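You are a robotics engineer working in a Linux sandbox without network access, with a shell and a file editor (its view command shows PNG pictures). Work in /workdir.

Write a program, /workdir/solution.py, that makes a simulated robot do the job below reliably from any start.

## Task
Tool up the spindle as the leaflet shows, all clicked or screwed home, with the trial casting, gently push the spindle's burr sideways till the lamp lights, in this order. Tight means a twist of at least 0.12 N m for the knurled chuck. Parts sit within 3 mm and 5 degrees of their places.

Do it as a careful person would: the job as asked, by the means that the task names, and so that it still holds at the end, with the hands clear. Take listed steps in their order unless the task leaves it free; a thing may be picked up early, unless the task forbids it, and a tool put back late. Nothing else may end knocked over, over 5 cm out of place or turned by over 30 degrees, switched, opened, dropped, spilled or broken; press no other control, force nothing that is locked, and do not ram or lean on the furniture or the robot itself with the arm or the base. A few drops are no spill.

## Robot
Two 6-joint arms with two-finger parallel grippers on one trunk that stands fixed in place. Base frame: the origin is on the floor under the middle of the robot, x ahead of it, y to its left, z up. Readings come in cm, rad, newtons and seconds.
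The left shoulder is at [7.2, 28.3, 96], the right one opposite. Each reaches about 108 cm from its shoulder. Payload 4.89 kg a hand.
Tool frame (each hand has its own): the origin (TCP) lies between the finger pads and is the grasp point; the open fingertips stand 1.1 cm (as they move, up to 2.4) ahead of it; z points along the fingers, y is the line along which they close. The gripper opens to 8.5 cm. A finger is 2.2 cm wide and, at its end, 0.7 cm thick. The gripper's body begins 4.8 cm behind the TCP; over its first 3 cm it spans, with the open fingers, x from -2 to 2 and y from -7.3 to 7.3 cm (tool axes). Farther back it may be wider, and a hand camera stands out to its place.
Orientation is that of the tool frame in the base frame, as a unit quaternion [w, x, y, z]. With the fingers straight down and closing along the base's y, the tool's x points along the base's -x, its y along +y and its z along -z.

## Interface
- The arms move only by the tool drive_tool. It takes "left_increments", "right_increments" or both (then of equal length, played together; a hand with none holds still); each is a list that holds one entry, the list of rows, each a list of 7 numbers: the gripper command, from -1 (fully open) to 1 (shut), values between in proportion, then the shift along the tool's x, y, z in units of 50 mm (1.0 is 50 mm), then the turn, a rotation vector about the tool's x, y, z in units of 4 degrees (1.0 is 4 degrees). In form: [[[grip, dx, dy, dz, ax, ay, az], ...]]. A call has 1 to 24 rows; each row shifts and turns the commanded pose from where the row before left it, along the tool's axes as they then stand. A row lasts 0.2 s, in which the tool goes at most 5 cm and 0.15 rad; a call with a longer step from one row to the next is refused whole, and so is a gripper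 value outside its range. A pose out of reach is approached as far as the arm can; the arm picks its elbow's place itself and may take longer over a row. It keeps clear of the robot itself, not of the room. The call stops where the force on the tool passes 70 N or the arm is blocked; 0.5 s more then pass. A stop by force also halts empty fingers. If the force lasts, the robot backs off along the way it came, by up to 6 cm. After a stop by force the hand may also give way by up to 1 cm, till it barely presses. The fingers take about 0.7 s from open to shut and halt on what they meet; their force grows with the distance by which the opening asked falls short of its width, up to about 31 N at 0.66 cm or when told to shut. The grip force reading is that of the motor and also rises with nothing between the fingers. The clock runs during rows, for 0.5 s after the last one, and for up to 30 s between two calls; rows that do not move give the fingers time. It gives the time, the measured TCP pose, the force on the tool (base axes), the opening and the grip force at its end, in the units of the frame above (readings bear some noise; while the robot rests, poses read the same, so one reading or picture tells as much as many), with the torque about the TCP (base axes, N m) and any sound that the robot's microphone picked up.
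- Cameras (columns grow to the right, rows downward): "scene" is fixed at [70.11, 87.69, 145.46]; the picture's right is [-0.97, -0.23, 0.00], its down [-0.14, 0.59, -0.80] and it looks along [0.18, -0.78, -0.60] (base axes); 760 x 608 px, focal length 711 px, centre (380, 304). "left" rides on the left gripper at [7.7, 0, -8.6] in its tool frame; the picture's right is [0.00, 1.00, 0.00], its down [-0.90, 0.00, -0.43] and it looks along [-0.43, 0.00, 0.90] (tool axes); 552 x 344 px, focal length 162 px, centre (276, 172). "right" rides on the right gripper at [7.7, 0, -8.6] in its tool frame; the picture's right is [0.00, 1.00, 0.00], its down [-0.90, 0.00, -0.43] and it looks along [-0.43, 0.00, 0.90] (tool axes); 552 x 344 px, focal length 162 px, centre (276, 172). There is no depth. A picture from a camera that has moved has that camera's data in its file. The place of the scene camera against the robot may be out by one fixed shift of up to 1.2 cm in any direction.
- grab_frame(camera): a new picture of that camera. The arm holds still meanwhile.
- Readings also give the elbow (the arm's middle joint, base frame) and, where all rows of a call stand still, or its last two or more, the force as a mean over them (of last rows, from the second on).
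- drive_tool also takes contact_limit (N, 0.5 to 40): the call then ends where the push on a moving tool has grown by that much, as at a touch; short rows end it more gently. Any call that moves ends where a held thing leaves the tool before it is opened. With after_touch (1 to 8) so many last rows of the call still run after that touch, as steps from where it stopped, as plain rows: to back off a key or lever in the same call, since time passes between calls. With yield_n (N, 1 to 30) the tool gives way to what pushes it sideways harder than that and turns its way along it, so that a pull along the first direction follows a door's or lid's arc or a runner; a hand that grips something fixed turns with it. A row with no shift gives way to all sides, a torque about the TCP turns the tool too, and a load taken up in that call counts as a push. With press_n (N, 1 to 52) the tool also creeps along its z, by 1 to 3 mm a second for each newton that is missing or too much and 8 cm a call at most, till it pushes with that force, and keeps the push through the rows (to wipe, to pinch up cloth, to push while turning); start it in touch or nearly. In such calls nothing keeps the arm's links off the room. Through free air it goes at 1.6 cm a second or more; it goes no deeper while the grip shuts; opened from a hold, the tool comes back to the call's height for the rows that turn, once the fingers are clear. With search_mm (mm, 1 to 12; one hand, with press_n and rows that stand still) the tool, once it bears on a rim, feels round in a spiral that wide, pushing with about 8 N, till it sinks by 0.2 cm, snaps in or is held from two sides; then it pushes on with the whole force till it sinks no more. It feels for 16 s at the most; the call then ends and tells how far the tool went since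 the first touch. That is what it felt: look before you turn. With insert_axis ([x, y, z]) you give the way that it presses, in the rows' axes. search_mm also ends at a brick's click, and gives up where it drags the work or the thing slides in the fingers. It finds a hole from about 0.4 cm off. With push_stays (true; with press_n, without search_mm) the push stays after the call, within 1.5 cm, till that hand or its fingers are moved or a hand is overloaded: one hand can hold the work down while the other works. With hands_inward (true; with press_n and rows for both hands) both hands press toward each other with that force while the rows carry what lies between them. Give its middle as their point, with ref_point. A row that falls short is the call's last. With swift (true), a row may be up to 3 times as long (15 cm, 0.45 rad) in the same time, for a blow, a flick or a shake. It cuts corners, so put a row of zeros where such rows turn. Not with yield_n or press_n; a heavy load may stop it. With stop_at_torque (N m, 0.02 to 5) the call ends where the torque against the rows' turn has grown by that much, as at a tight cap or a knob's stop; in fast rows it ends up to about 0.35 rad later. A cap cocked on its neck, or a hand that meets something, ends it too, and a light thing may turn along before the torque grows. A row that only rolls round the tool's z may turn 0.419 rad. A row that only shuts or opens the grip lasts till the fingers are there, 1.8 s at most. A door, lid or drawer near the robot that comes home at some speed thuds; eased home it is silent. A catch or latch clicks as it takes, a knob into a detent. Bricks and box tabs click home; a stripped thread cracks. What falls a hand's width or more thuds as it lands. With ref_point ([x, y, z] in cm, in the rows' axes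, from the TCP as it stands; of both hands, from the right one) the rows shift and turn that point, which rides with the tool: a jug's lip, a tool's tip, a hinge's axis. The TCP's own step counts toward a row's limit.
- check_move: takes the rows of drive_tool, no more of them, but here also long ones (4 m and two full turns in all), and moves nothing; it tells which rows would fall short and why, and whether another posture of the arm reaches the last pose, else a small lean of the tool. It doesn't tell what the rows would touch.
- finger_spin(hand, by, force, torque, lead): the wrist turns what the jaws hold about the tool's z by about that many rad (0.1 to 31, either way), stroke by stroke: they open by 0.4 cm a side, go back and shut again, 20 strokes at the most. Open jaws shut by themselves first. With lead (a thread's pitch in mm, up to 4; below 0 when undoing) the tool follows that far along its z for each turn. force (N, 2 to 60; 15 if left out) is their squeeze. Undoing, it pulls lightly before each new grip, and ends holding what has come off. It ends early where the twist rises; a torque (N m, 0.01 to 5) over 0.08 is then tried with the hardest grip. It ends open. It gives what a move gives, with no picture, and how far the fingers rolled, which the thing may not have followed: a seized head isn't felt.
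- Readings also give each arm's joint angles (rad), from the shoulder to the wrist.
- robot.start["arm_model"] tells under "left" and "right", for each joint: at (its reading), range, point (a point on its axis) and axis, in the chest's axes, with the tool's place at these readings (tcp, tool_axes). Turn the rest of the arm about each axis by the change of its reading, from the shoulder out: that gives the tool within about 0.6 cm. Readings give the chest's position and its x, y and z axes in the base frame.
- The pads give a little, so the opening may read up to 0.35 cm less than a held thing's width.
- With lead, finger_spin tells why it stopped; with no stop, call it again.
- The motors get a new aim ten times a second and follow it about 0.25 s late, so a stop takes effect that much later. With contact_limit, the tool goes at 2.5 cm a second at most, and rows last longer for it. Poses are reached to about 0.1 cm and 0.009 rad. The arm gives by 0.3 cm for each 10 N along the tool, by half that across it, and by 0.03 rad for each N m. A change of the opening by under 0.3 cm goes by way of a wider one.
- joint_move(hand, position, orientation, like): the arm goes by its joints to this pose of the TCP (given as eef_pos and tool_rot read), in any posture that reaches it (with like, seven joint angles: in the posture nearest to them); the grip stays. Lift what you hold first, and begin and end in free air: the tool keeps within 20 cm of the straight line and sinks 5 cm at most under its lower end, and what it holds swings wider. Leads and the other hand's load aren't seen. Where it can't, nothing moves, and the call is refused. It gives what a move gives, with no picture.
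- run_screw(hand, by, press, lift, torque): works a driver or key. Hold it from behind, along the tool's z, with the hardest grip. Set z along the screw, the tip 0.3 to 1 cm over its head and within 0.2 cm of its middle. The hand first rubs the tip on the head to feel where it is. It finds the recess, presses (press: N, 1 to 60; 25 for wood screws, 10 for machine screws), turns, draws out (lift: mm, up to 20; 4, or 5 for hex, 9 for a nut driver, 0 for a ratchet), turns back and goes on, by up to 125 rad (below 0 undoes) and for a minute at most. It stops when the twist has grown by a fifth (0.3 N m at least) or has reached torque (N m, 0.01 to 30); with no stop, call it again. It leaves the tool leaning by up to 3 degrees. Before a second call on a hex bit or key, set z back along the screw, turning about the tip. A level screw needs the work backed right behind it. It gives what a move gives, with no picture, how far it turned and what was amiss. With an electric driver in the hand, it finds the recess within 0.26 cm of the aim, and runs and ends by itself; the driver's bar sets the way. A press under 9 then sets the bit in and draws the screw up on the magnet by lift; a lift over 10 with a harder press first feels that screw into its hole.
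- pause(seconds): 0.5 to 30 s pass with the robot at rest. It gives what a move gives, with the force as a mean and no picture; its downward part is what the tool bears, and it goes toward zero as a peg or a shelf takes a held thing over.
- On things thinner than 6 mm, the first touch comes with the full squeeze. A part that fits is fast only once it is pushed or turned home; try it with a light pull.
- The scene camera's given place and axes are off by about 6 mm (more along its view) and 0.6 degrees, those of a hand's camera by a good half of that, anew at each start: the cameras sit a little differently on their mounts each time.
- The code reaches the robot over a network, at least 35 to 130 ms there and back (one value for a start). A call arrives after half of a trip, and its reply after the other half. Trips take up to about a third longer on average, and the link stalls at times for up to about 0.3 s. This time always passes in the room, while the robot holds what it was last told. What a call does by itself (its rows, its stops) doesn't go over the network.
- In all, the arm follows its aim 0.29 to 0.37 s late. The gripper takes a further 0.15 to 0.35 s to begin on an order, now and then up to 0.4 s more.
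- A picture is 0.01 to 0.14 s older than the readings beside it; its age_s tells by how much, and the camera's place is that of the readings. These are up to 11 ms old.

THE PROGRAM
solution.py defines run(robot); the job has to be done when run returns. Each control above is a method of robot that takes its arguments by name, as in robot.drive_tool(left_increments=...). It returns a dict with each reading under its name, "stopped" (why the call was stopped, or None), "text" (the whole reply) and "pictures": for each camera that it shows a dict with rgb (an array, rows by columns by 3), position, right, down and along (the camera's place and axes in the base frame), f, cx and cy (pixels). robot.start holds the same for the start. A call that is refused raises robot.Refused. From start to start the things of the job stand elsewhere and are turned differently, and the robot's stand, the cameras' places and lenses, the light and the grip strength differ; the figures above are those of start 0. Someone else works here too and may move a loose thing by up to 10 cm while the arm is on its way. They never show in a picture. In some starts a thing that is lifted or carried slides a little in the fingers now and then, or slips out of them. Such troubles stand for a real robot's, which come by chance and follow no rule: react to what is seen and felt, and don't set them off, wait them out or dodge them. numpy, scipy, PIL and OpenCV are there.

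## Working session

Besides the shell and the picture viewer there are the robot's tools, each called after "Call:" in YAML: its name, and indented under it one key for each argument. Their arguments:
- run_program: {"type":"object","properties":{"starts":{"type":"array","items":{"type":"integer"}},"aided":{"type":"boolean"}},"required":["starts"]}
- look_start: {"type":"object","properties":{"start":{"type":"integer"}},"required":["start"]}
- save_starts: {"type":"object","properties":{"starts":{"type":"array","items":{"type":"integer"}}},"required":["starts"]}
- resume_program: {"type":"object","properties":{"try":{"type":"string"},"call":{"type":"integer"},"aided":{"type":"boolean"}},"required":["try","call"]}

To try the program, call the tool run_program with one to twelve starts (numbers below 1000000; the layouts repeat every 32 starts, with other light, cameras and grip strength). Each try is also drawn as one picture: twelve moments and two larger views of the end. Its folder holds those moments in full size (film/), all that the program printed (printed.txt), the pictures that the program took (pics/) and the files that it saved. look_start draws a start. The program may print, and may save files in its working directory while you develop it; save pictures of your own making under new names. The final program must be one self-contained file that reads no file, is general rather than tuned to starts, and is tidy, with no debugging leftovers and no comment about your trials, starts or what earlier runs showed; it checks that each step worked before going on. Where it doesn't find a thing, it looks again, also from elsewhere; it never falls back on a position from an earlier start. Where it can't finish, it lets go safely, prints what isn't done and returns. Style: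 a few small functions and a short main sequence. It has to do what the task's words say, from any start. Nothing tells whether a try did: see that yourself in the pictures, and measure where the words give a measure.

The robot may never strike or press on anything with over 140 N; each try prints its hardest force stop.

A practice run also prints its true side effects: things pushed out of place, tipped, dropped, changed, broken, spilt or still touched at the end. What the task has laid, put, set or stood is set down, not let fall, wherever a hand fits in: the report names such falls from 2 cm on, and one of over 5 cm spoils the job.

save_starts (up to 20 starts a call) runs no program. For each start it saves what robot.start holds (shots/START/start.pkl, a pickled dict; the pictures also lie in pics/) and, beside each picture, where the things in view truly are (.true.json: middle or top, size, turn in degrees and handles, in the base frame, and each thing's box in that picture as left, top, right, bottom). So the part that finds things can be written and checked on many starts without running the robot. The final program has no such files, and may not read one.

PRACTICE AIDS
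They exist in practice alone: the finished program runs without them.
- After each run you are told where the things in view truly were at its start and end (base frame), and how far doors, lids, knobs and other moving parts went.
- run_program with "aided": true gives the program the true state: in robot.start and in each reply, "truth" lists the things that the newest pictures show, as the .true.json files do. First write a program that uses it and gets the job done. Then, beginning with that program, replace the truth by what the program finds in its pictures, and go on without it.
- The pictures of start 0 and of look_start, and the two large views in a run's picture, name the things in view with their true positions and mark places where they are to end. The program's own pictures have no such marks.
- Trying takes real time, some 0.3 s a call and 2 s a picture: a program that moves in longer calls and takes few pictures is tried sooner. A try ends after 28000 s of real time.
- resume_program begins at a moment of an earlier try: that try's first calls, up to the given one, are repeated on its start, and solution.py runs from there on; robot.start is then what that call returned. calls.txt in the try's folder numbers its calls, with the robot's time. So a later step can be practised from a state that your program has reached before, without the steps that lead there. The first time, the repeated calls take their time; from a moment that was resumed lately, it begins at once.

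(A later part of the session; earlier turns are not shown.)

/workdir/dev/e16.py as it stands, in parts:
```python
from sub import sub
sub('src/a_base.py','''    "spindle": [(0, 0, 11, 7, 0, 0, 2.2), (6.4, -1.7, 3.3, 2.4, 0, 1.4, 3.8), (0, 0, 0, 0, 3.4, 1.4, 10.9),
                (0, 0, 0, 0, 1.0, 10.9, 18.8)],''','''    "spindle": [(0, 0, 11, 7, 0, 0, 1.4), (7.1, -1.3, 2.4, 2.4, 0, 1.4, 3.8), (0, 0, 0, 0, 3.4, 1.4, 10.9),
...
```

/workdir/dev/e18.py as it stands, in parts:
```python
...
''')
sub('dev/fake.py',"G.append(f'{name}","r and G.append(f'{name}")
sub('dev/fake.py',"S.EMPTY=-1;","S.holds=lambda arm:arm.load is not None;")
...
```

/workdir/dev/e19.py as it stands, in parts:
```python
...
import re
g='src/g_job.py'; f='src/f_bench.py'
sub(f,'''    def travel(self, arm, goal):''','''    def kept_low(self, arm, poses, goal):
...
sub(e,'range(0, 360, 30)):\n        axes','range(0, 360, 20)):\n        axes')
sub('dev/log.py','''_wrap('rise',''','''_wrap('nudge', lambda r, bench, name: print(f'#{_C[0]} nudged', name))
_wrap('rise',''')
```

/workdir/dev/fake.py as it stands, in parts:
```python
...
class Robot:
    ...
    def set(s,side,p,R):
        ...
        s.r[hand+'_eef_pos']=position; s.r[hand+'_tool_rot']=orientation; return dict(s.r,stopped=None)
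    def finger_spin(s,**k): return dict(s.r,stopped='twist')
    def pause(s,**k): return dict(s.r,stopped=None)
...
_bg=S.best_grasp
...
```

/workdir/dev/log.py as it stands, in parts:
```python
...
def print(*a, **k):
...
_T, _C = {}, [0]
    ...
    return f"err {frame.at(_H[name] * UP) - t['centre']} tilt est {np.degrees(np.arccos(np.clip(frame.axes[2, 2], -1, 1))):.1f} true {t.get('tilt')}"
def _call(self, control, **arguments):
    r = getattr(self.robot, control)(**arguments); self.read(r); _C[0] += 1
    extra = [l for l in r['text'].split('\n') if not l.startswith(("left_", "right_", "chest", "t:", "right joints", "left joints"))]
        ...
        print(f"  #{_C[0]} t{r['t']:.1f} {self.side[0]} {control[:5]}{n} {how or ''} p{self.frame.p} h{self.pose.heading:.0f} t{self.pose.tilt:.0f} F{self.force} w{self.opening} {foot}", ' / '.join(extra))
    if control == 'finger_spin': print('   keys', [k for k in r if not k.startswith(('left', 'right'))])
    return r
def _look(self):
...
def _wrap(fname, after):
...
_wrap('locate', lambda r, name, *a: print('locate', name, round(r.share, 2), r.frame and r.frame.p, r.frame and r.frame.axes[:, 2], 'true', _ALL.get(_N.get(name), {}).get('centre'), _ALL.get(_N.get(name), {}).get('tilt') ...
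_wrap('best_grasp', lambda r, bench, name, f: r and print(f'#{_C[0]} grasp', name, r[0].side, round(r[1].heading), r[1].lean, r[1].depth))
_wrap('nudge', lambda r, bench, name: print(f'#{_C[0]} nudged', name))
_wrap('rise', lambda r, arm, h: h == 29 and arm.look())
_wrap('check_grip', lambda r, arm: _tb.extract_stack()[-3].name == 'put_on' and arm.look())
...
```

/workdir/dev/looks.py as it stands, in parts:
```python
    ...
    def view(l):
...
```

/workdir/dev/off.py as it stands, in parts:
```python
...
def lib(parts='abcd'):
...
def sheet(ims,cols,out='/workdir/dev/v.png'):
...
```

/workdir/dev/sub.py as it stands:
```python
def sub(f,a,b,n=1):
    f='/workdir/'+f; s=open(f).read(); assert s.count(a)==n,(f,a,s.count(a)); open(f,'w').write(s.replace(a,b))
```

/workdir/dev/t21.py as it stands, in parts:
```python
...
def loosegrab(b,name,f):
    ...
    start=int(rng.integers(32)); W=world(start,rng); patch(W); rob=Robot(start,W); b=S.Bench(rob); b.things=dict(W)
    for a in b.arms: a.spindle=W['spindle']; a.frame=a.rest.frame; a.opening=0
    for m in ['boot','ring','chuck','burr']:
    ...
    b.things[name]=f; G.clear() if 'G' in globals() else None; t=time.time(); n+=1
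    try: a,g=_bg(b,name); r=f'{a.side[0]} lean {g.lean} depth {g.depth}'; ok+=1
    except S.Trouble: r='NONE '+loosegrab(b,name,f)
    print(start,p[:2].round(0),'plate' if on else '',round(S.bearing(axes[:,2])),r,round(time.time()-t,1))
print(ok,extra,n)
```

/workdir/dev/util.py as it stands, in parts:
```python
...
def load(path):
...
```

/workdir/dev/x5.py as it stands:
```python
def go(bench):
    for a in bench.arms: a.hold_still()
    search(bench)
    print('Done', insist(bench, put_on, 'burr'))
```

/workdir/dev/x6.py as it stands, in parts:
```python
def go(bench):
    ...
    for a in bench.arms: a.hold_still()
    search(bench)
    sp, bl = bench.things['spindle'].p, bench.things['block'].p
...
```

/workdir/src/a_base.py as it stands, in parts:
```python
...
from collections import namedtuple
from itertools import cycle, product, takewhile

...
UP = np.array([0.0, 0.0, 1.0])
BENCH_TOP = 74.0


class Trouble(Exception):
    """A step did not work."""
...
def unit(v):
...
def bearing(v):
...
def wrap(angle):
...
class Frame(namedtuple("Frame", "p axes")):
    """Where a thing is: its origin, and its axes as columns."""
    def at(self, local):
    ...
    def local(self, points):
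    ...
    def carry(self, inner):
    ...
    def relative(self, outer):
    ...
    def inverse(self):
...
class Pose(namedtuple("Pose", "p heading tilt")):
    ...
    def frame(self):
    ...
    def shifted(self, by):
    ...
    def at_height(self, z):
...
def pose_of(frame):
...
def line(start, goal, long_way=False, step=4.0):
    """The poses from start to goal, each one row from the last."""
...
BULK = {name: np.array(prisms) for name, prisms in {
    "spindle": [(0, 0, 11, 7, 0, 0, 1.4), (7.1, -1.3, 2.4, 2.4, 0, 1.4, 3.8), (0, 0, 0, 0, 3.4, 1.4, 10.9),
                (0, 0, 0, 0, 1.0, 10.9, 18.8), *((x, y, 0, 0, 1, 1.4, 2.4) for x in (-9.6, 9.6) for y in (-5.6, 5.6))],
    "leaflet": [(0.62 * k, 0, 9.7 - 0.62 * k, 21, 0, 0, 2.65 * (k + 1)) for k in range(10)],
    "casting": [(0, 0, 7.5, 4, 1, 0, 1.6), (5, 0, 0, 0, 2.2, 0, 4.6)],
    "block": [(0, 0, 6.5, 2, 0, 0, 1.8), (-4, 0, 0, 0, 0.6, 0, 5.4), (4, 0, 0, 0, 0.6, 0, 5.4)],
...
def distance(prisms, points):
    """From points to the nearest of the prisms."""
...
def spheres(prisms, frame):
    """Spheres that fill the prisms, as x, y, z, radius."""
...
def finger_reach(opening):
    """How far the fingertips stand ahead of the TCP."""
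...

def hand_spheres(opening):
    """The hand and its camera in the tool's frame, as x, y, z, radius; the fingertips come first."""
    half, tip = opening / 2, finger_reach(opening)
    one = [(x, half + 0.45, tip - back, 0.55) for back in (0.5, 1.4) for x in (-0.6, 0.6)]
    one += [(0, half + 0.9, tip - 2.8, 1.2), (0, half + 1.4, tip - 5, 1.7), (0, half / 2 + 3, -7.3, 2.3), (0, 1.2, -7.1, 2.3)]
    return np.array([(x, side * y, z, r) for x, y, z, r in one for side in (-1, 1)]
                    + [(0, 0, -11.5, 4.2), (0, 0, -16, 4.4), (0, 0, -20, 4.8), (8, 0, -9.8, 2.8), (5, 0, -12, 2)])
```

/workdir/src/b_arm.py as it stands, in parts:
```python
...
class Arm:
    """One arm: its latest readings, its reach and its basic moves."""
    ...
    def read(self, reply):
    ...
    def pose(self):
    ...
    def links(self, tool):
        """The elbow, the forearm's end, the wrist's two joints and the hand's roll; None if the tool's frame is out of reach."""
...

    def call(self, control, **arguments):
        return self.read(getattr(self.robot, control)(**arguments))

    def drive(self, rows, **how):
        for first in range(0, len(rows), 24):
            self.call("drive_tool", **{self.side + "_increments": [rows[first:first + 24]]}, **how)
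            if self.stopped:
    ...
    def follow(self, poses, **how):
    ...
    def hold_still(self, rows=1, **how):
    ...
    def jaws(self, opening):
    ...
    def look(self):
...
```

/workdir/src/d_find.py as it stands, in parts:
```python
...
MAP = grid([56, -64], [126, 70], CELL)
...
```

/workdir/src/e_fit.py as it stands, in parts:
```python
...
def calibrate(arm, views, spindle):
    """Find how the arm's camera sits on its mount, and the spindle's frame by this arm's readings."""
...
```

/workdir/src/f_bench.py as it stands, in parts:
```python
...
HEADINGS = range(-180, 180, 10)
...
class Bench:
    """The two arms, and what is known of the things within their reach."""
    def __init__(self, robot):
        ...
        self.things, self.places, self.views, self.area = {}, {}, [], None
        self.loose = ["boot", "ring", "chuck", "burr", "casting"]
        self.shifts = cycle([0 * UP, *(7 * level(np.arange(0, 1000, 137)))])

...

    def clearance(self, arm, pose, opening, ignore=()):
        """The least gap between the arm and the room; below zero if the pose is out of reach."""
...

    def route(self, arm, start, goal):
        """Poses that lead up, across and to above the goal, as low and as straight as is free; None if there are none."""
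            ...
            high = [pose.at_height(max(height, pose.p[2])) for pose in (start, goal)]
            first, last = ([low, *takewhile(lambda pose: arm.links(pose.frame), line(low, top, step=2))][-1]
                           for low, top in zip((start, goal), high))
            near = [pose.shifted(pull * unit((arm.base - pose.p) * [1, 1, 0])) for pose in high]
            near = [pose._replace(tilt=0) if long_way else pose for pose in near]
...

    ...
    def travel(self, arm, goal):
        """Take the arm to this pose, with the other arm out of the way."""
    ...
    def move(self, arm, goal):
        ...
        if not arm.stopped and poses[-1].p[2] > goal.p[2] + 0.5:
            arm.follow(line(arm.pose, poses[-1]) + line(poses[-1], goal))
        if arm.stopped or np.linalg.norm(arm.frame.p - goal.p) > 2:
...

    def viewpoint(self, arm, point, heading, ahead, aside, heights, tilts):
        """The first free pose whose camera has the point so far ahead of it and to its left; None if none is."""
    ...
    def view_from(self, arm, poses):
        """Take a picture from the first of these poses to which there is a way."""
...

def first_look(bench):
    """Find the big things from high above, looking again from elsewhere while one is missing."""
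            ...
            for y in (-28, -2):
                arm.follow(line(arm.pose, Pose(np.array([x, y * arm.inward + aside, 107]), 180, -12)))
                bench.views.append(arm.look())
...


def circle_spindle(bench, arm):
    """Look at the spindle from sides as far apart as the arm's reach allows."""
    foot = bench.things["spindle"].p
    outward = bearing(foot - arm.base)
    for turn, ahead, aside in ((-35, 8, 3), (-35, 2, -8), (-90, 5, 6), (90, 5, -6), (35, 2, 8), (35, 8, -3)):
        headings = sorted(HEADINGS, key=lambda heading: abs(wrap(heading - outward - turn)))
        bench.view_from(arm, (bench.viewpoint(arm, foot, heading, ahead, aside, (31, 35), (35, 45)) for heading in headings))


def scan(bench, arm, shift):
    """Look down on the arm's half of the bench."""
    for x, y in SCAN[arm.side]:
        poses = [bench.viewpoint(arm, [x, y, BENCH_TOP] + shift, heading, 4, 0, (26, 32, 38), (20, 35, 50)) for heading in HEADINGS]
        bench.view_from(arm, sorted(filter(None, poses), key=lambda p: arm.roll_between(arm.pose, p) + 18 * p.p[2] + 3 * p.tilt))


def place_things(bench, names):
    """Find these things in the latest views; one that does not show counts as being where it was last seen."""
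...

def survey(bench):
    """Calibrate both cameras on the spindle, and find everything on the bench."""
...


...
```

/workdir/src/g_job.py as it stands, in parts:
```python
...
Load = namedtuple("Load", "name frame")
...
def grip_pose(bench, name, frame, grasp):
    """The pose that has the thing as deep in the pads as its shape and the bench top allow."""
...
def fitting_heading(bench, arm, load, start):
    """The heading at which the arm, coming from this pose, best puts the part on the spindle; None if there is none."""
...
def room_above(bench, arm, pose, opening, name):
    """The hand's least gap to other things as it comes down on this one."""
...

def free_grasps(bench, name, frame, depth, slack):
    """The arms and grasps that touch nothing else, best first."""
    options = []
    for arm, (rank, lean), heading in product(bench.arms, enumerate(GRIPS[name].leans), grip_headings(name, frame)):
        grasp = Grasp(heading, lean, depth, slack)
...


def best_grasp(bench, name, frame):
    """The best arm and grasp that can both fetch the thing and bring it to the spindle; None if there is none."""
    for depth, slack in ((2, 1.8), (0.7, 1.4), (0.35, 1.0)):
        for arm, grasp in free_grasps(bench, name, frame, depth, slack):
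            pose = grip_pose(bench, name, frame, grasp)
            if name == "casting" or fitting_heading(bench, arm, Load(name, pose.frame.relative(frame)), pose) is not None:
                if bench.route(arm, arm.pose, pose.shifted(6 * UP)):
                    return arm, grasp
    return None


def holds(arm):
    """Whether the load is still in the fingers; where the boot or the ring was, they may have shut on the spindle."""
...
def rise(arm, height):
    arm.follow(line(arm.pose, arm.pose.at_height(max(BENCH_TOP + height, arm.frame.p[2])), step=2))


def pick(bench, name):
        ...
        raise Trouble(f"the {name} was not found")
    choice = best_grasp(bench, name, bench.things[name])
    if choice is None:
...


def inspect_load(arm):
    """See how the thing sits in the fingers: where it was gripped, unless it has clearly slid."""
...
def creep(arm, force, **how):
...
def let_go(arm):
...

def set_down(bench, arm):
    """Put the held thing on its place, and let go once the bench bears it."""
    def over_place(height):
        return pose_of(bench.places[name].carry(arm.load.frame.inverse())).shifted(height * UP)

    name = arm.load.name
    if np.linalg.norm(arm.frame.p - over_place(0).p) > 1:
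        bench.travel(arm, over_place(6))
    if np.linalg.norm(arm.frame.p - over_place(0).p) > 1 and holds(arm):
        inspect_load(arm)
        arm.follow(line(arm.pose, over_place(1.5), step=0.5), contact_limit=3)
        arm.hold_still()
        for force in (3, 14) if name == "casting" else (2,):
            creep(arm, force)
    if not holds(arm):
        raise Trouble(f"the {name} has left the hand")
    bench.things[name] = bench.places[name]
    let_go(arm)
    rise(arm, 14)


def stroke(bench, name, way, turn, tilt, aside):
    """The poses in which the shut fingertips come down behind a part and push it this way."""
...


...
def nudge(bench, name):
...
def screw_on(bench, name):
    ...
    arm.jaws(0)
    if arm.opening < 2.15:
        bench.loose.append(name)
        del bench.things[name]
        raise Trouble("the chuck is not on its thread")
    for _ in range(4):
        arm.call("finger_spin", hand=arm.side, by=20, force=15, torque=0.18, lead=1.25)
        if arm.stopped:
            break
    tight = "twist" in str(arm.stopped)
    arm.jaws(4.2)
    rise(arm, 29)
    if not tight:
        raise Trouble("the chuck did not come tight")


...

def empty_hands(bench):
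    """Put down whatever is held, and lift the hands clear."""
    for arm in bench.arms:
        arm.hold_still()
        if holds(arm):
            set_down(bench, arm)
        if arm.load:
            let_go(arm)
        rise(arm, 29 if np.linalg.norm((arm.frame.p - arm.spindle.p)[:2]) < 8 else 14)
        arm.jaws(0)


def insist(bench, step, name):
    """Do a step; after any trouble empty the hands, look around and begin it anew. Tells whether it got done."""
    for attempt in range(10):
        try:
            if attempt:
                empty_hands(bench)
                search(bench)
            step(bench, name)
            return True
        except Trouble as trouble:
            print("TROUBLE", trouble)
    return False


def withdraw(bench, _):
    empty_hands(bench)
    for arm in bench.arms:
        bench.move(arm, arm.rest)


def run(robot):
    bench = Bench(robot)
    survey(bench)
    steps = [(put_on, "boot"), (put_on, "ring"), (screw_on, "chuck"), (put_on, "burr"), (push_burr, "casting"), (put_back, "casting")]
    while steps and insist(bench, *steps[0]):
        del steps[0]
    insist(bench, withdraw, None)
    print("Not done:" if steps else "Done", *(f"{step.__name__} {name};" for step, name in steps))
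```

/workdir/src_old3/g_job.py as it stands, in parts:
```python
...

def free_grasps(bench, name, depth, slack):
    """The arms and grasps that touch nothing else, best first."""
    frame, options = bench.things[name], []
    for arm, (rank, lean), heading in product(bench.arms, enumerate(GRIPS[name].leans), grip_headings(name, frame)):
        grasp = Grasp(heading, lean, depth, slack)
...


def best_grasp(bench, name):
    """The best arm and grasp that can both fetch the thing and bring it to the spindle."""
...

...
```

```bash
cd /workdir && awk '$1>=315 && $1<=322 || $1>=346 && $1<=354' runs/038_start49/calls.txt | cut -c1-100; grep -nE "#(16[0-9]|19[0-9]|45[0-9]) " runs/038_start49/log.txt | cut -c1-220; ls runs/038_start49/film; python - <<'E'
from PIL import Image
im=Image.open('/workdir/runs/038_start49/film.png'); print(im.size); im.crop((0,600,1280,1000)).save('/workdir/dev/v.png')
E
```

```text
315 802.2 s drive_tool
316 803.5 s drive_tool
317 804.4 s drive_tool
318 805.4 s joint_move
319 806.5 s drive_tool
320 807.4 s drive_tool
321 809.9 s drive_tool
322 810.0 s grab_frame
346 852.6 s grab_frame
347 855.2 s drive_tool
348 855.3 s grab_frame
349 878.9 s drive_tool
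350 884.7 s drive_tool
351 886.5 s drive_tool
352 887.6 s drive_tool
353 888.5 s drive_tool
354 890.6 s drive_tool
45:  #166 t806.5 r drive6 conta=4 p[81.13  6.96 80.8 ] h-20 t-1 F[ 3.8 -0.5  0. ] w0.01  stopped in row 2 (right hand): the force on the tool changed by as much as was asked; the commanded pose now lies on the row's line
47:  #168 t809.9 r drive12  p[80.61  6.93 96.64] h-20 t1 F[-0.1 -0.7  0.6] w0.01  right hand out of reach, approached as far as the arm can: row 9 (row 9: joint 3 at its end (1 is at the shoulder); short by 1.0 cm and 0.
00_414s.png
01_468s.png
02_520s.png
03_639s.png
04_717s.png
05_796s.png
06_887s.png
07_990s.png
08_1105s.png
09_1291s.png
10_1444s.png
11_1526s.png
(1280, 1000)
```

View /workdir/dev/v.png

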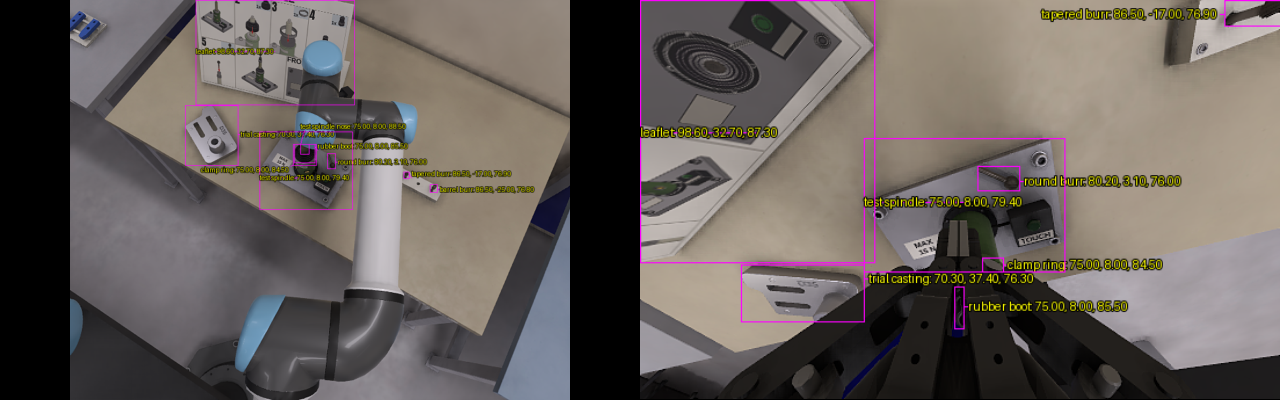

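```bash
cd /workdir && sed -n '46,62p' runs/038_start49/log.txt | cut -c1-420; tail -6 runs/038_start49/log.txt | cut -c1-420
```

```text
TROUBLE the right hand touched something
  #168 t809.9 r drive12  p[80.61  6.93 96.64] h-20 t1 F[-0.1 -0.7  0.6] w0.01  right hand out of reach, approached as far as the arm can: row 9 (row 9: joint 3 at its end (1 is at the shoulder); short by 1.0 cm and 0.0 rad)
locate casting 0.85 [70.32 37.41 74.  ] [0. 0. 1.] true [70.3, 37.4, 76.3] 0
locate burr 0.44 [81.73  4.95 75.67] [-0.66 -0.74  0.12] true [80.2, 3.1, 76.0] 83
TROUBLE the right arm did not arrive (None)
  #201 t890.6 r drive9  p[80.68  7.15 95.69] h-20 t-0 F[0.4 0.2 0.6] w0.01  right hand out of reach, approached as far as the arm can: row 7 (row 7: joint 3 at its end (1 is at the shoulder); short by 1.8 cm and 0.0 rad)
locate casting 0.89 [70.33 37.41 74.  ] [0. 0. 1.] true [70.3, 37.4, 76.3] 0
locate burr 0.6 [81.76  4.96 75.67] [-0.65 -0.75  0.12] true [80.2, 3.1, 76.0] 83
TROUBLE the right arm did not arrive (None)
  #236 t970.0 r drive9  p[80.37  7.22 96.47] h-20 t1 F[-0.1  0.8  0.7] w0.01  right hand out of reach, approached as far as the arm can: row 7 (row 7: joint 3 at its end (1 is at the shoulder); short by 1.0 cm and 0.0 rad)
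locate casting 0.9 [70.33 37.43 74.  ] [0. 0. 1.] true [70.3, 37.4, 76.3] 0
locate burr 0.47 [81.75  4.98 75.67] [-0.66 -0.74  0.12] true [80.2, 3.1, 76.0] 83
TROUBLE the right arm did not arrive (None)
  #269 t1059.6 r drive9  p[80.38  7.22 96.28] h-20 t0 F[-0.5 -0.2 -0.9] w0.01  right hand out of reach, approached as far as the arm can: row 7 (row 7: joint 3 at its end (1 is at the shoulder); short by 1.0 cm and 0.0 rad)
locate casting 0.77 [70.33 37.44 74.  ] [0. 0. 1.] true [70.3, 37.4, 76.3] 0
locate burr 0.54 [81.73  4.91 75.67] [-0.66 -0.74  0.12] true [80.2, 3.1, 76.0] 83
TROUBLE the right arm did not arrive (None)
TROUBLE the right arm did not arrive (None)
  #428 t1455.4 r drive9  p[80.37  7.24 96.26] h-20 t0 F[-0.3 -0.4  0.6] w0.01  right hand out of reach, approached as far as the arm can: row 7 (row 7: joint 3 at its end (1 is at the shoulder); short by 1.0 cm and 0.0 rad)
locate casting 0.78 [70.31 37.43 74.  ] [0. 0. 1.] true [70.3, 37.4, 76.3] 0
locate burr 0.7 [81.75  4.93 75.67] [-0.67 -0.74  0.12] true [80.2, 3.1, 76.0] 83
TROUBLE the right arm did not arrive (None)
Not recovered
```

```bash
cd /workdir/dev && cat > t24.py <<'E'
from off import *
S=lib('abcd'); ims=[]
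for start in range(32):
    st=pickle.load(open(f'/workdir/shots/{start}/start.pkl','rb')); p=st['pictures']['scene']
    cam=S.Frame(np.array(p['position']),np.column_stack([p[k] for k in('right','down','along')]))
    for side in('left','right'):
        a=S.Arm(types.SimpleNamespace(start=st),side); h=S.hand_spheres(8.5); loc=cam.local(a.frame.at(h[:,:3])); px=np.array([p['cx'],p['cy']])+p['f']*loc[:,:2]/loc[:,2:]; r=p['f']*h[:,3]/loc[:,2]
        if (px.min(0)>30).all() and (px.max(0)<[730,580]).all() and abs(S.unit(a.frame.p+12*S.UP-cam.p)[2])<0.55:
            c=px.mean(0)*0.5+px[-4]*0.5; z=45/r[-4]; M=np.array([[z,0,200-c[0]*z],[0,z,210-c[1]*z]])
            im=cv2.warpAffine(np.clip(p['rgb']*1.6,0,255).astype('u1'),M,(400,420),flags=cv2.INTER_CUBIC)
            for q,rr in zip(px,r): cv2.circle(im,tuple((M@np.r_[q,1]).round().astype(int)),int(rr*z),(255,255,0),1)
            ims.append(im)
print(len(ims)); sheet(ims[:6],3)
E
python t24.py
```

```text
1
```

View /workdir/dev/v.png

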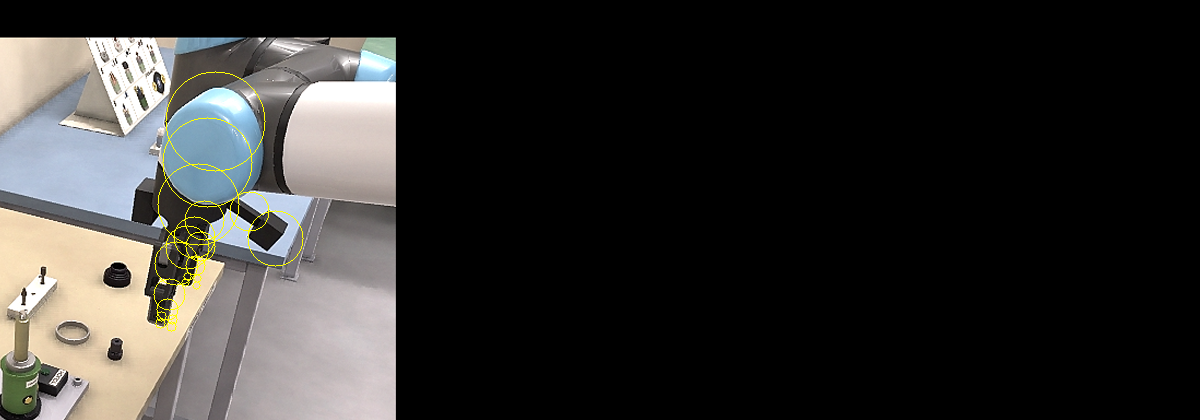

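```bash
cd /workdir && cat > dev/e20.py <<'E'
from sub import sub
g='src/g_job.py'; f='src/f_bench.py'; a='src/a_base.py'; b='src/b_arm.py'
sub(a,'''    return np.array([(x, side * y, z, r) for x, y, z, r in one for side in (-1, 1)]
                    + [(0, 0, -11.5, 4.2), (0, 0, -16, 4.4), (0, 0, -20, 4.8), (8, 0, -9.8, 2.8), (5, 0, -12, 2)])''',
'''    body = [(0, 0, -11.5, 4.5), (0, 0, -16, 4.8), (0, 0, -20, 5.2), (-4.7, 0, -10.3, 2.5), (-4.7, 0, -12.7, 2.5)]
    camera = [(8, 0, -9.8, 2.8), (5, 0, -12, 2)]
    return np.array([(x, side * y, z, r) for x, y, z, r in one for side in (-1, 1)] + body + camera)''')
sub(b,'''    def call(self''','''    def above(self, pose, height):
        """The pose raised to this height, or as far as the arm reaches."""
        raised = line(pose, pose.at_height(max(height, pose.p[2])), step=2)
        return [pose, *takewhile(lambda pose: self.links(pose.frame), raised)][-1]

    def call(self''')
sub(f,'''            first, last = ([low, *takewhile(lambda pose: arm.links(pose.frame), line(low, top, step=2))][-1]
                           for low, top in zip((start, goal), high))
''','''            first, last = arm.above(start, height), arm.above(goal, height)
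''')
sub(f,'''arm.follow(line(arm.pose, poses[-1]) + line(poses[-1], goal))''','''arm.follow(line(arm.pose, poses[-1]) + line(poses[-1], goal), contact_limit=8)''')
sub(g,'''    arm.follow(line(arm.pose, arm.pose.at_height(max(BENCH_TOP + height, arm.frame.p[2])), step=2))''','''    arm.follow(line(arm.pose, arm.above(arm.pose, BENCH_TOP + height), step=2))''')
sub('dev/t21.py',"""    try: a,g=_bg(b,name); r=f'{a.side[0]} lean {g.lean} depth {g.depth}'; ok+=1
    except S.Trouble: r='NONE '+loosegrab(b,name,f)
""","""    if c:=_bg(b,name,f): a,g=c; r=f'{a.side[0]} lean {g.lean} depth {g.depth}'; ok+=1
    else:
        b.area=(S.MAP[...,0]>W['spindle'].p[0]-14)&(np.abs(S.MAP[...,1])<55); r0=rob.rows; S.nudge(b,name); extra+=rob.rows>r0
        r='NONE '+(str([(a.side[0],a.frame.p[:2].round(0),round(a.pose.heading),round(a.pose.tilt)) for a in b.arms if a.frame.p[2]<85]) if rob.rows>r0 else 'STUCK')+' spindle %s'%W['spindle'].p[:2]
""")
E
cd dev && python e20.py && (python t21.py burr 83 150 > f0.txt & python t21.py chuck 98 150 > f1.txt; wait); grep -hE "NONE|^[0-9]+ [0-9]+ [0-9]+$" f0.txt f1.txt
```

```text
25 [ 66. -14.]  110 NONE [('r', array([ 71., -18.]), 50, 0)] spindle [75. -2.] 0.7
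28 [78. 19.] plate -136 NONE [('l', array([79., 26.]), -110, 25)] spindle [80. 13.] 0.7
27 [92.  4.]  -35 NONE [('l', array([90., 11.]), -80, 50)] spindle [75. 13.] 0.6
2 [93.  1.]  71 NONE [('r', array([93.,  3.]), 90, 50)] spindle [80.  3.] 0.6
13 [77.  3.] plate -17 NONE [('l', array([81.,  5.]), -80, 50)] spindle [75. -2.] 1.6
16 [70. -8.] plate -57 NONE STUCK spindle [75. -2.] 4.1
29 [84.  3.]  130 NONE [('r', array([87.,  8.]), 70, 25)] spindle [75.  8.] 1.7
31 [87.  4.]  159 NONE [('r', array([88.,  9.]), 80, 25)] spindle [75.  8.] 0.7
17 [ 90. -13.]  -22 NONE [('r', array([85., -9.]), -130, 0)] spindle [75.  8.] 0.4
25 [78. -8.] plate 110 NONE STUCK spindle [75. -2.] 3.5
21 [78. 10.] plate 77 NONE [('r', array([77.,  5.]), 70, 25)] spindle [75. 18.] 0.6
3 [95. -3.]  31 NONE [('r', array([94., -8.]), 80, 50)] spindle [80. -2.] 0.6
30 [86. -5.]  171 NONE [('r', array([ 88., -10.]), -70, 0)] spindle [75. -2.] 0.7
29 [90.  4.]  -75 NONE [('l', array([89.,  9.]), -80, 25)] spindle [75.  8.] 0.5
23 [86. -2.]  4 NONE [('r', array([81., -5.]), 30, 25)] spindle [75. 13.] 1.4
14 [91.  3.]  -53 NONE [('r', array([93.,  6.]), 70, 50)] spindle [80.  3.] 0.6
31 [85.  5.]  -176 NONE [('l', array([86., 11.]), 80, 0)] spindle [75.  8.] 0.7
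20 [101. -14.]  3 NONE [('r', array([97., -9.]), 30, 25)] spindle [85.  8.] 1.2
29 [81.  7.] plate 116 NONE STUCK spindle [75.  8.] 4.0
31 [80.  8.] plate 86 NONE STUCK spindle [75.  8.] 3.4
3 [ 88. -18.]  110 NONE [('r', array([ 84., -21.]), -50, 0)] spindle [80. -2.] 0.7
2 [101.  -9.]  113 NONE [('r', array([ 95., -12.]), 30, 50)] spindle [80.  3.] 1.4
28 [90.  9.]  11 NONE [('l', array([92., 14.]), 70, 0)] spindle [80. 13.] 0.6
18 [80. -2.] plate -29 NONE STUCK spindle [75.  3.] 2.6
30 [94. -4.]  -11 NONE [('r', array([89., -2.]), 60, 25)] spindle [75. -2.] 1.2
23 [85. 11.]  104 NONE [('l', array([88., 15.]), -30, 0)] spindle [75. 13.] 1.1
2 [83. -7.] plate -86 NONE [('r', array([ 81., -12.]), -20, 0)] spindle [80.  3.] 0.3
17 [ 96. -15.]  82 NONE [('r', array([ 95., -21.]), -10, 25)] spindle [75.  8.] 0.4
8 [65.  2.]  73 NONE [('l', array([60.,  5.]), 40, 50)] spindle [75.  8.] 2.1
29 [94. 12.]  170 NONE [('r', array([97.,  7.]), 50, 50)] spindle [75.  8.] 2.8
20 [96.  6.]  -167 NONE [('l', array([95., 12.]), -90, 50)] spindle [85.  8.] 1.2
27 [88.  7.]  3 NONE [('l', array([88., 13.]), 90, 0)] spindle [75. 13.] 0.4
20 [73. -9.]  -13 NONE [('r', array([79., -8.]), 90, 0)] spindle [85.  8.] 0.6
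3 [ 90. -10.]  51 NONE [('r', array([ 92., -16.]), -160, 0)] spindle [80. -2.] 0.4
58 21 83Traceback (most recent call last):
  File "/workdir/dev/t21.py", line 35, in <module>
    b.area=(S.MAP[...,0]>W['spindle'].p[0]-14)&(np.abs(S.MAP[...,1])<55); r0=rob.rows; S.nudge(b,name); extra+=rob.rows>r0
                                                                                       ~~~~~~~^^^^^^^^
  File "S", line 885, in nudge
  File "S", line 571, in travel
  File "S", line 583, in move
S.Trouble: the left arm did not arrive (None)
```

```bash
cd /workdir && grep -h "^calib" runs/035_*/log.txt runs/028_*/log.txt | awk '{printf "%s ", $3}'; echo; cat > dev/e21.py <<'E'
from sub import sub
g='src/g_job.py'; f='src/f_bench.py'; a='src/a_base.py'; b='src/b_arm.py'
sub(b,'''        return self.read(getattr(self.robot, control)(**arguments))
''','''        try:
            return self.read(getattr(self.robot, control)(**arguments))
        except self.robot.Refused as refusal:
            raise Trouble(f"the robot refused a move ({refusal})") from refusal
''')
s=open('/workdir/'+f).read()
i=s.index('    def clearance'); j=s.index('    def route')
s=s[:i]+'''    def clearance(self, arm, pose, opening, handled=()):
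        """The least gap between the arm and the room; below zero if the pose is out of reach.

        The fingers and their load may touch the handled things, and the fingertips the bench top.
        """
        tool = pose.frame
        links = arm.links(tool)
        if links is None:
            return -1.0
        elbow, end, inner, outer, _ = links
        tips, fingers, body = hand_spheres(opening)
        near = np.vstack([tips, fingers] + ([spheres(BULK[arm.load.name], arm.load.frame)] if arm.load else []))
        hand = np.vstack([near, body])
        centres = np.vstack([tool.at(hand[:, :3]), outer, inner, (inner + end) / 2, np.linspace(end, elbow, 5)])
        radii = np.r_[hand[:, 3], 6.5, 6.5, 6, 7.5, [5.5] * 4]
        gaps = [(centres[:, 2] - radii)[len(tips):] - BENCH_TOP + 0.5]
        for name, frame in self.things.items():
            gaps.append((distance(BULK[name], frame.local(centres)) - radii)[len(near) * (name in handled):])
        return np.concatenate(gaps).min()

'''+s[j:]
i=s.index('def circle_spindle'); j=s.index('def scan')
s=s[:i]+'''def circle_spindle(bench, arm):
    """Look at the spindle from sides as far apart as the arm's reach allows, and calibrate its camera on it."""
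    foot = bench.things["spindle"].p
    outward = bearing(foot - arm.base)
    for turn, ahead, aside in ((-35, 8, 3), (-35, 2, -8), (-90, 5, 6), (90, 5, -6), (35, 2, 8), (35, 8, -3)):
        headings = sorted(HEADINGS, key=lambda heading: abs(wrap(heading - outward - turn)))
        bench.view_from(arm, (bench.viewpoint(arm, foot, heading, ahead, aside, (31, 35), (35, 45)) for heading in headings))
    spindle, share = calibrate(arm, [view for view in bench.views if view.arm is arm], bench.things["spindle"])
    if share < 0.35:
        raise Trouble("the spindle does not show clearly")
    arm.spindle = bench.things["spindle"] = spindle


'''+s[j:]
i=s.index('def survey')
s=s[:i]+'''def look_around(bench):
    """Find the loose things, each time from other places; at first, the spindle and the other big things too."""
    bench.views, shift = [], next(bench.shifts)
    at_first = any(arm.spindle is None for arm in bench.arms)
    if at_first:
        first_look(bench, shift)
    distant = len(bench.views)
    for arm in bench.arms:
        if at_first:
            circle_spindle(bench, arm)
        scan(bench, arm, shift)
    del bench.views[:distant]
    place_things(bench, bench.loose + ([] if "block" in bench.things else ["block"]))
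'''
s=s.replace('def first_look(bench):','def first_look(bench, shift):').replace('np.array([x, y * arm.inward + aside, 107])','np.array([x, y * arm.inward + aside + shift[1], 107])')
s=s.replace('''        self.loose = ["boot", "ring", "chuck", "burr", "casting"]
''','''        self.loose, self.screwed = ["boot", "ring", "chuck", "burr", "casting"], 0.0
''')
open('/workdir/'+f,'w').write(s)
s=open('/workdir/'+a).read()
i=s.index('def hand_spheres')
s=s[:i]+'''def hand_spheres(opening):
    """The fingertips, the fingers' links, and the hand's body and camera in the tool's frame, as x, y, z, radius."""
    half, tip = opening / 2, finger_reach(opening)
    tips = [(x, half + 0.45, tip - back, 0.55) for back in (0.5, 1.4) for x in (-0.6, 0.6)] + [(0, half + 0.9, tip - 2.8, 1.2)]
    links = [(0, half + 1.4, tip - 5, 1.7), (0, half / 2 + 3, -7.3, 2.3), (0, 1.2, -7.1, 2.3)]
    body = [(0, 0, -11.5, 4.5), (0, 0, -16, 4.8), (0, 0, -20, 5.2), (-4.7, 0, -10.3, 2.5), (-4.7, 0, -12.7, 2.5),
            (8, 0, -9.8, 2.8), (5, 0, -12, 2)]
    return *(np.vstack([one, np.multiply(one, [1, -1, 1, 1])]) for one in (tips, links)), np.array(body)
'''
open('/workdir/'+a,'w').write(s)
s=open('/workdir/'+g).read()
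i=s.index('def empty_hands')
s=s[:i]+'''def empty_hands(bench):
    """Put down whatever is held, and lift the hands clear."""
    for arm in bench.arms:
        arm.hold_still()
        if holds(arm):
            set_down(bench, arm)
        elif arm.load:
            let_go(arm)
        rise(arm, 29)
        arm.jaws(0)


def insist(bench, step, name):
    """Do a step; after any trouble, empty the hands, look around and begin it anew."""
    for attempt in range(ATTEMPTS):
        try:
            if attempt:
                empty_hands(bench)
            if attempt or not bench.things:
                look_around(bench)
            return step(bench, name)
        except Trouble:
            if attempt == ATTEMPTS - 1:
                raise


def run(robot):
    bench = Bench(robot)
    to_do = [("click the boot home", put_on, "boot"),
             ("click the ring home", put_on, "ring"),
             ("screw the chuck tight", screw_on, "chuck"),
             ("click the burr home", put_on, "burr"),
             ("push the burr till the lamp lights", push_burr, "casting"),
             ("put the casting back", put_back, "casting")]
    try:
        while to_do:
            insist(bench, *to_do[0][1:])
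            del to_do[0]
    except Trouble as trouble:
        print(f"Not done, because {trouble}: {', '.join(words for words, *_ in to_do)}.")
    with suppress(Trouble):
        empty_hands(bench)
        for arm in bench.arms:
            bench.move(arm, arm.rest)
'''
open('/workdir/'+g,'w').write(s)
sub(a,'from itertools','from contextlib import suppress\nfrom itertools')
sub(a,'BENCH_TOP = 74.0\n','BENCH_TOP = 74.0\nATTEMPTS = 10\n')
sub(g,'''    if arm.opening < 2.15:
        bench.loose.append(name)
        del bench.things[name]
        raise Trouble("the chuck is not on its thread")
    for _ in range(4):
        arm.call("finger_spin", hand=arm.side, by=20, force=15, torque=0.18, lead=1.25)
        if arm.stopped:
            break
    tight = "twist" in str(arm.stopped)
    arm.jaws(4.2)
    rise(arm, 29)
    if not tight:
        raise Trouble("the chuck did not come tight")
''','''    seated = arm.opening > 2.15
    for _ in range(3 * seated):
        bench.screwed += arm.call("finger_spin", hand=arm.side, by=20, force=15, torque=0.18, lead=1.25)["fingers rolled"]
        if arm.stopped:
            break
    tight = "twist" in str(arm.stopped) and bench.screwed > 12
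    arm.jaws(4.2)
    rise(arm, 29)
    if not seated:
        bench.loose.append(name)
        del bench.things[name]
    if not tight:
        raise Trouble("the chuck did not screw home")
''')
sub(g,'''def best_grasp(bench, name, frame):
    """The best arm and grasp that can both fetch the thing and bring it to the spindle; None if there is none."""
    for depth, slack in ((2, 1.8), (0.7, 1.4), (0.35, 1.0)):
        for arm, grasp in free_grasps(bench, name, frame, depth, slack):
            pose = grip_pose(bench, name, frame, grasp)
            if name == "casting" or fitting_heading(bench, arm, Load(name, pose.frame.relative(frame)), pose) is not None:
                if bench.route(arm, arm.pose, pose.shifted(6 * UP)):
                    return arm, grasp
    return None
''','''def placing(load, place):
    """The pose that has the load lying at this place."""
    return pose_of(place.carry(load.frame.inverse()))


def best_grasp(bench, name):
    """The best arm and grasp that can both fetch the thing and bring it where it belongs; None if there is none."""
    frame = bench.things[name]
    for depth, slack in ((2, 1.8), (0.7, 1.4), (0.35, 1.0)):
        for arm, grasp in free_grasps(bench, name, depth, slack):
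            pose = grip_pose(bench, name, frame, grasp)
            load = Load(name, pose.frame.relative(frame))
            if name == "casting":
                fits = room_above(bench, arm, placing(load, bench.places.get(name, frame)), 5, name) > 0
            else:
                fits = fitting_heading(bench, arm, load, pose) is not None
            if fits and bench.route(arm, arm.pose, pose.shifted(6 * UP)):
                return arm, grasp
    return None
''')
sub(g,'def free_grasps(bench, name, frame, depth, slack):','def free_grasps(bench, name, depth, slack):')
sub(g,'''    options = []
    for arm, (rank''','''    frame, options = bench.things[name], []
    for arm, (rank''')
sub(g,'best_grasp(bench, name, bench.things[name])','best_grasp(bench, name)')
s=open('/workdir/'+g).read()
i=s.index('def set_down'); j=s.index('def stroke')
s=s[:i]+'''def set_down(bench, arm):
    """Put the held thing where it was taken from, and let go once the bench bears it."""
    name, place = arm.load.name, bench.places[arm.load.name]
    lifted = np.linalg.norm(arm.frame.p - placing(arm.load, place).p) > 1
    if lifted:
        bench.travel(arm, placing(arm.load, place).shifted(5 * UP))
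    if lifted and holds(arm):
        inspect_load(arm)
        arm.follow(line(arm.pose, placing(arm.load, place).shifted(1.5 * UP), step=0.5), contact_limit=3)
        arm.hold_still()
        for force in (3, 14) if name == "casting" else (2,):
            creep(arm, force)
    if not holds(arm):
        raise Trouble(f"the {name} has left the hand")
    bench.things[name] = place
    let_go(arm)
    rise(arm, 14)


'''+s[j:]
open('/workdir/'+g,'w').write(s)
l='dev/log.py'
sub(l,"lambda r, bench, name, f: r and print(","lambda r, bench, name: r and print(")
sub(l,"    r = getattr(self.robot, control)(**arguments); self.read(r); _C[0] += 1","    r = _plain_call(self, control, **arguments); _C[0] += 1")
sub(l,"def _call(self","_plain_call = Arm.call\ndef _trouble(self, *a): Exception.__init__(self, *a); print('TROUBLE', str(a[0])[:110])\nTrouble.__init__ = _trouble\ndef _call(self")
sub(l,"    if control == 'finger_spin': print('   keys', [k for k in r if not k.startswith(('left', 'right'))])\n","")
sub(l,"_wrap('rise', lambda r, arm, h: h == 29 and arm.look())","_wrap('rise', lambda r, arm, h: _tb.extract_stack()[-3].name in ('put_on', 'screw_on') and arm.look())")
sub('dev/fake.py',"def finger_spin(s,**k): return dict(s.r,stopped='twist')","Refused=ZeroDivisionError\n    def finger_spin(s,**k): return dict(s.r,stopped='twist',**{'fingers rolled':25})")
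sub('dev/t21.py',"_bg(b,name,f)","_bg(b,name)")
sub('dev/t21.py',"a.frame=a.rest.frame; a.opening=0","rob.set(a.side,*a.rest.frame); a.hold_still()")
E
cd dev && python e21.py && sed -i 's/search(bench)/look_around(bench)/g' x5.py x6.py && (python fake.py $(seq 0 15) > f0.txt & python fake.py $(seq 16 31) > f1.txt; wait); cat f0.txt f1.txt | grep -vE "boot .*/45/2', 'ring .*/45/2', 'chuck .*/45/2', 'burr .*/10/2', 'casting .*/0/2'\] ok" | cut -c1-200
```

```text
0.81 0.85 0.83 0.81 0.79 0.86 0.82 0.85 0.81 0.79 0.82 0.81 0.79 0.84 0.78 0.84 0.82 0.81 0.81 0.84 0.8 0.85 0.79 0.78 0.83 0.81 0.83 0.84 0.77 0.85 0.79 0.82 0.81 0.81 0.83 0.83 0.81 0.83 0.83 0.84 
2 1027 9.8 ['boot r-10/45/2', 'ring r10/45/2', 'chuck r-10/35/2', 'burr r76/60/0.35', 'casting l-86/0/2'] ok
5 998 16.3 ['boot r30/45/2', 'ring r0/37/2', 'chuck r0/45/2', 'burr l-40/10/2', 'casting l40/0/2'] ok
6 921 14.1 ['boot r10/45/2', 'ring r40/45/2', 'chuck r30/35/2', 'burr r40/10/2', 'casting l-63/0/2'] ok
9 952 15.5 ['boot l-110/45/2', 'ring r30/45/2', 'chuck r40/45/2', 'burr r20/20/2', 'casting l-71/0/2'] ok
14 1024 9.0 ['boot r0/37/2', 'ring r10/45/2', 'chuck r20/45/2', 'burr r30/10/2', 'casting l76/0/2'] ok
15 917 6.9 ['boot r20/45/2', 'ring r10/45/2', 'chuck r60/45/2', 'burr r30/45/2', 'casting l74/0/2'] ok
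17 935 13.9 ['boot r20/45/2', 'ring r30/45/2', 'chuck r20/35/2', 'burr r10/10/2', 'casting l-28/0/2'] ok
19 1047 14.5 ['boot r-10/45/2', 'ring r80/45/2', 'chuck r-10/45/2', 'burr r20/20/2', 'casting l64/0/2'] ok
22 954 13.6 ['boot l-40/37/2', 'ring r30/37/2', 'chuck r30/45/2', 'burr r20/10/2', 'casting l38/0/2'] ok
23 850 12.6 ['boot r70/45/2', 'ring r40/45/2', 'chuck r50/35/2', 'burr l-50/10/2', 'casting l-39/0/2'] ok
24 977 13.7 ['boot r60/45/2', 'ring r30/45/2', 'chuck r40/45/2', 'burr r20/10/2', 'casting l-44/20/2'] ok
26 971 12.5 ['boot r30/45/2', 'ring r30/37/2', 'chuck r20/45/2', 'burr l-70/45/2', 'casting l64/0/2'] ok
27 959 9.5 ['boot r40/45/2', 'ring r40/45/2', 'chuck r20/45/2', 'burr r30/45/2', 'casting l53/0/2'] ok
29 988 7.8 ['boot r50/45/2', 'ring r-30/37/2', 'chuck l-60/45/2', 'burr r30/10/2', 'casting l63/0/2'] ok
30 922 7.0 ['boot r60/45/2', 'ring r30/37/2', 'chuck r70/45/2', 'burr r20/10/2', 'casting l31/0/2'] ok
31 1019 9.0 ['boot r20/45/2', 'ring l-50/45/2', 'chuck r-20/35/2', 'burr r30/10/2', 'casting l72/0/2'] ok
```

```bash
cd /workdir && cat src/*.py dev/log.py > solution.py && python -c "import ast;ast.parse(open('solution.py').read())"
```

```text
(no output)
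```

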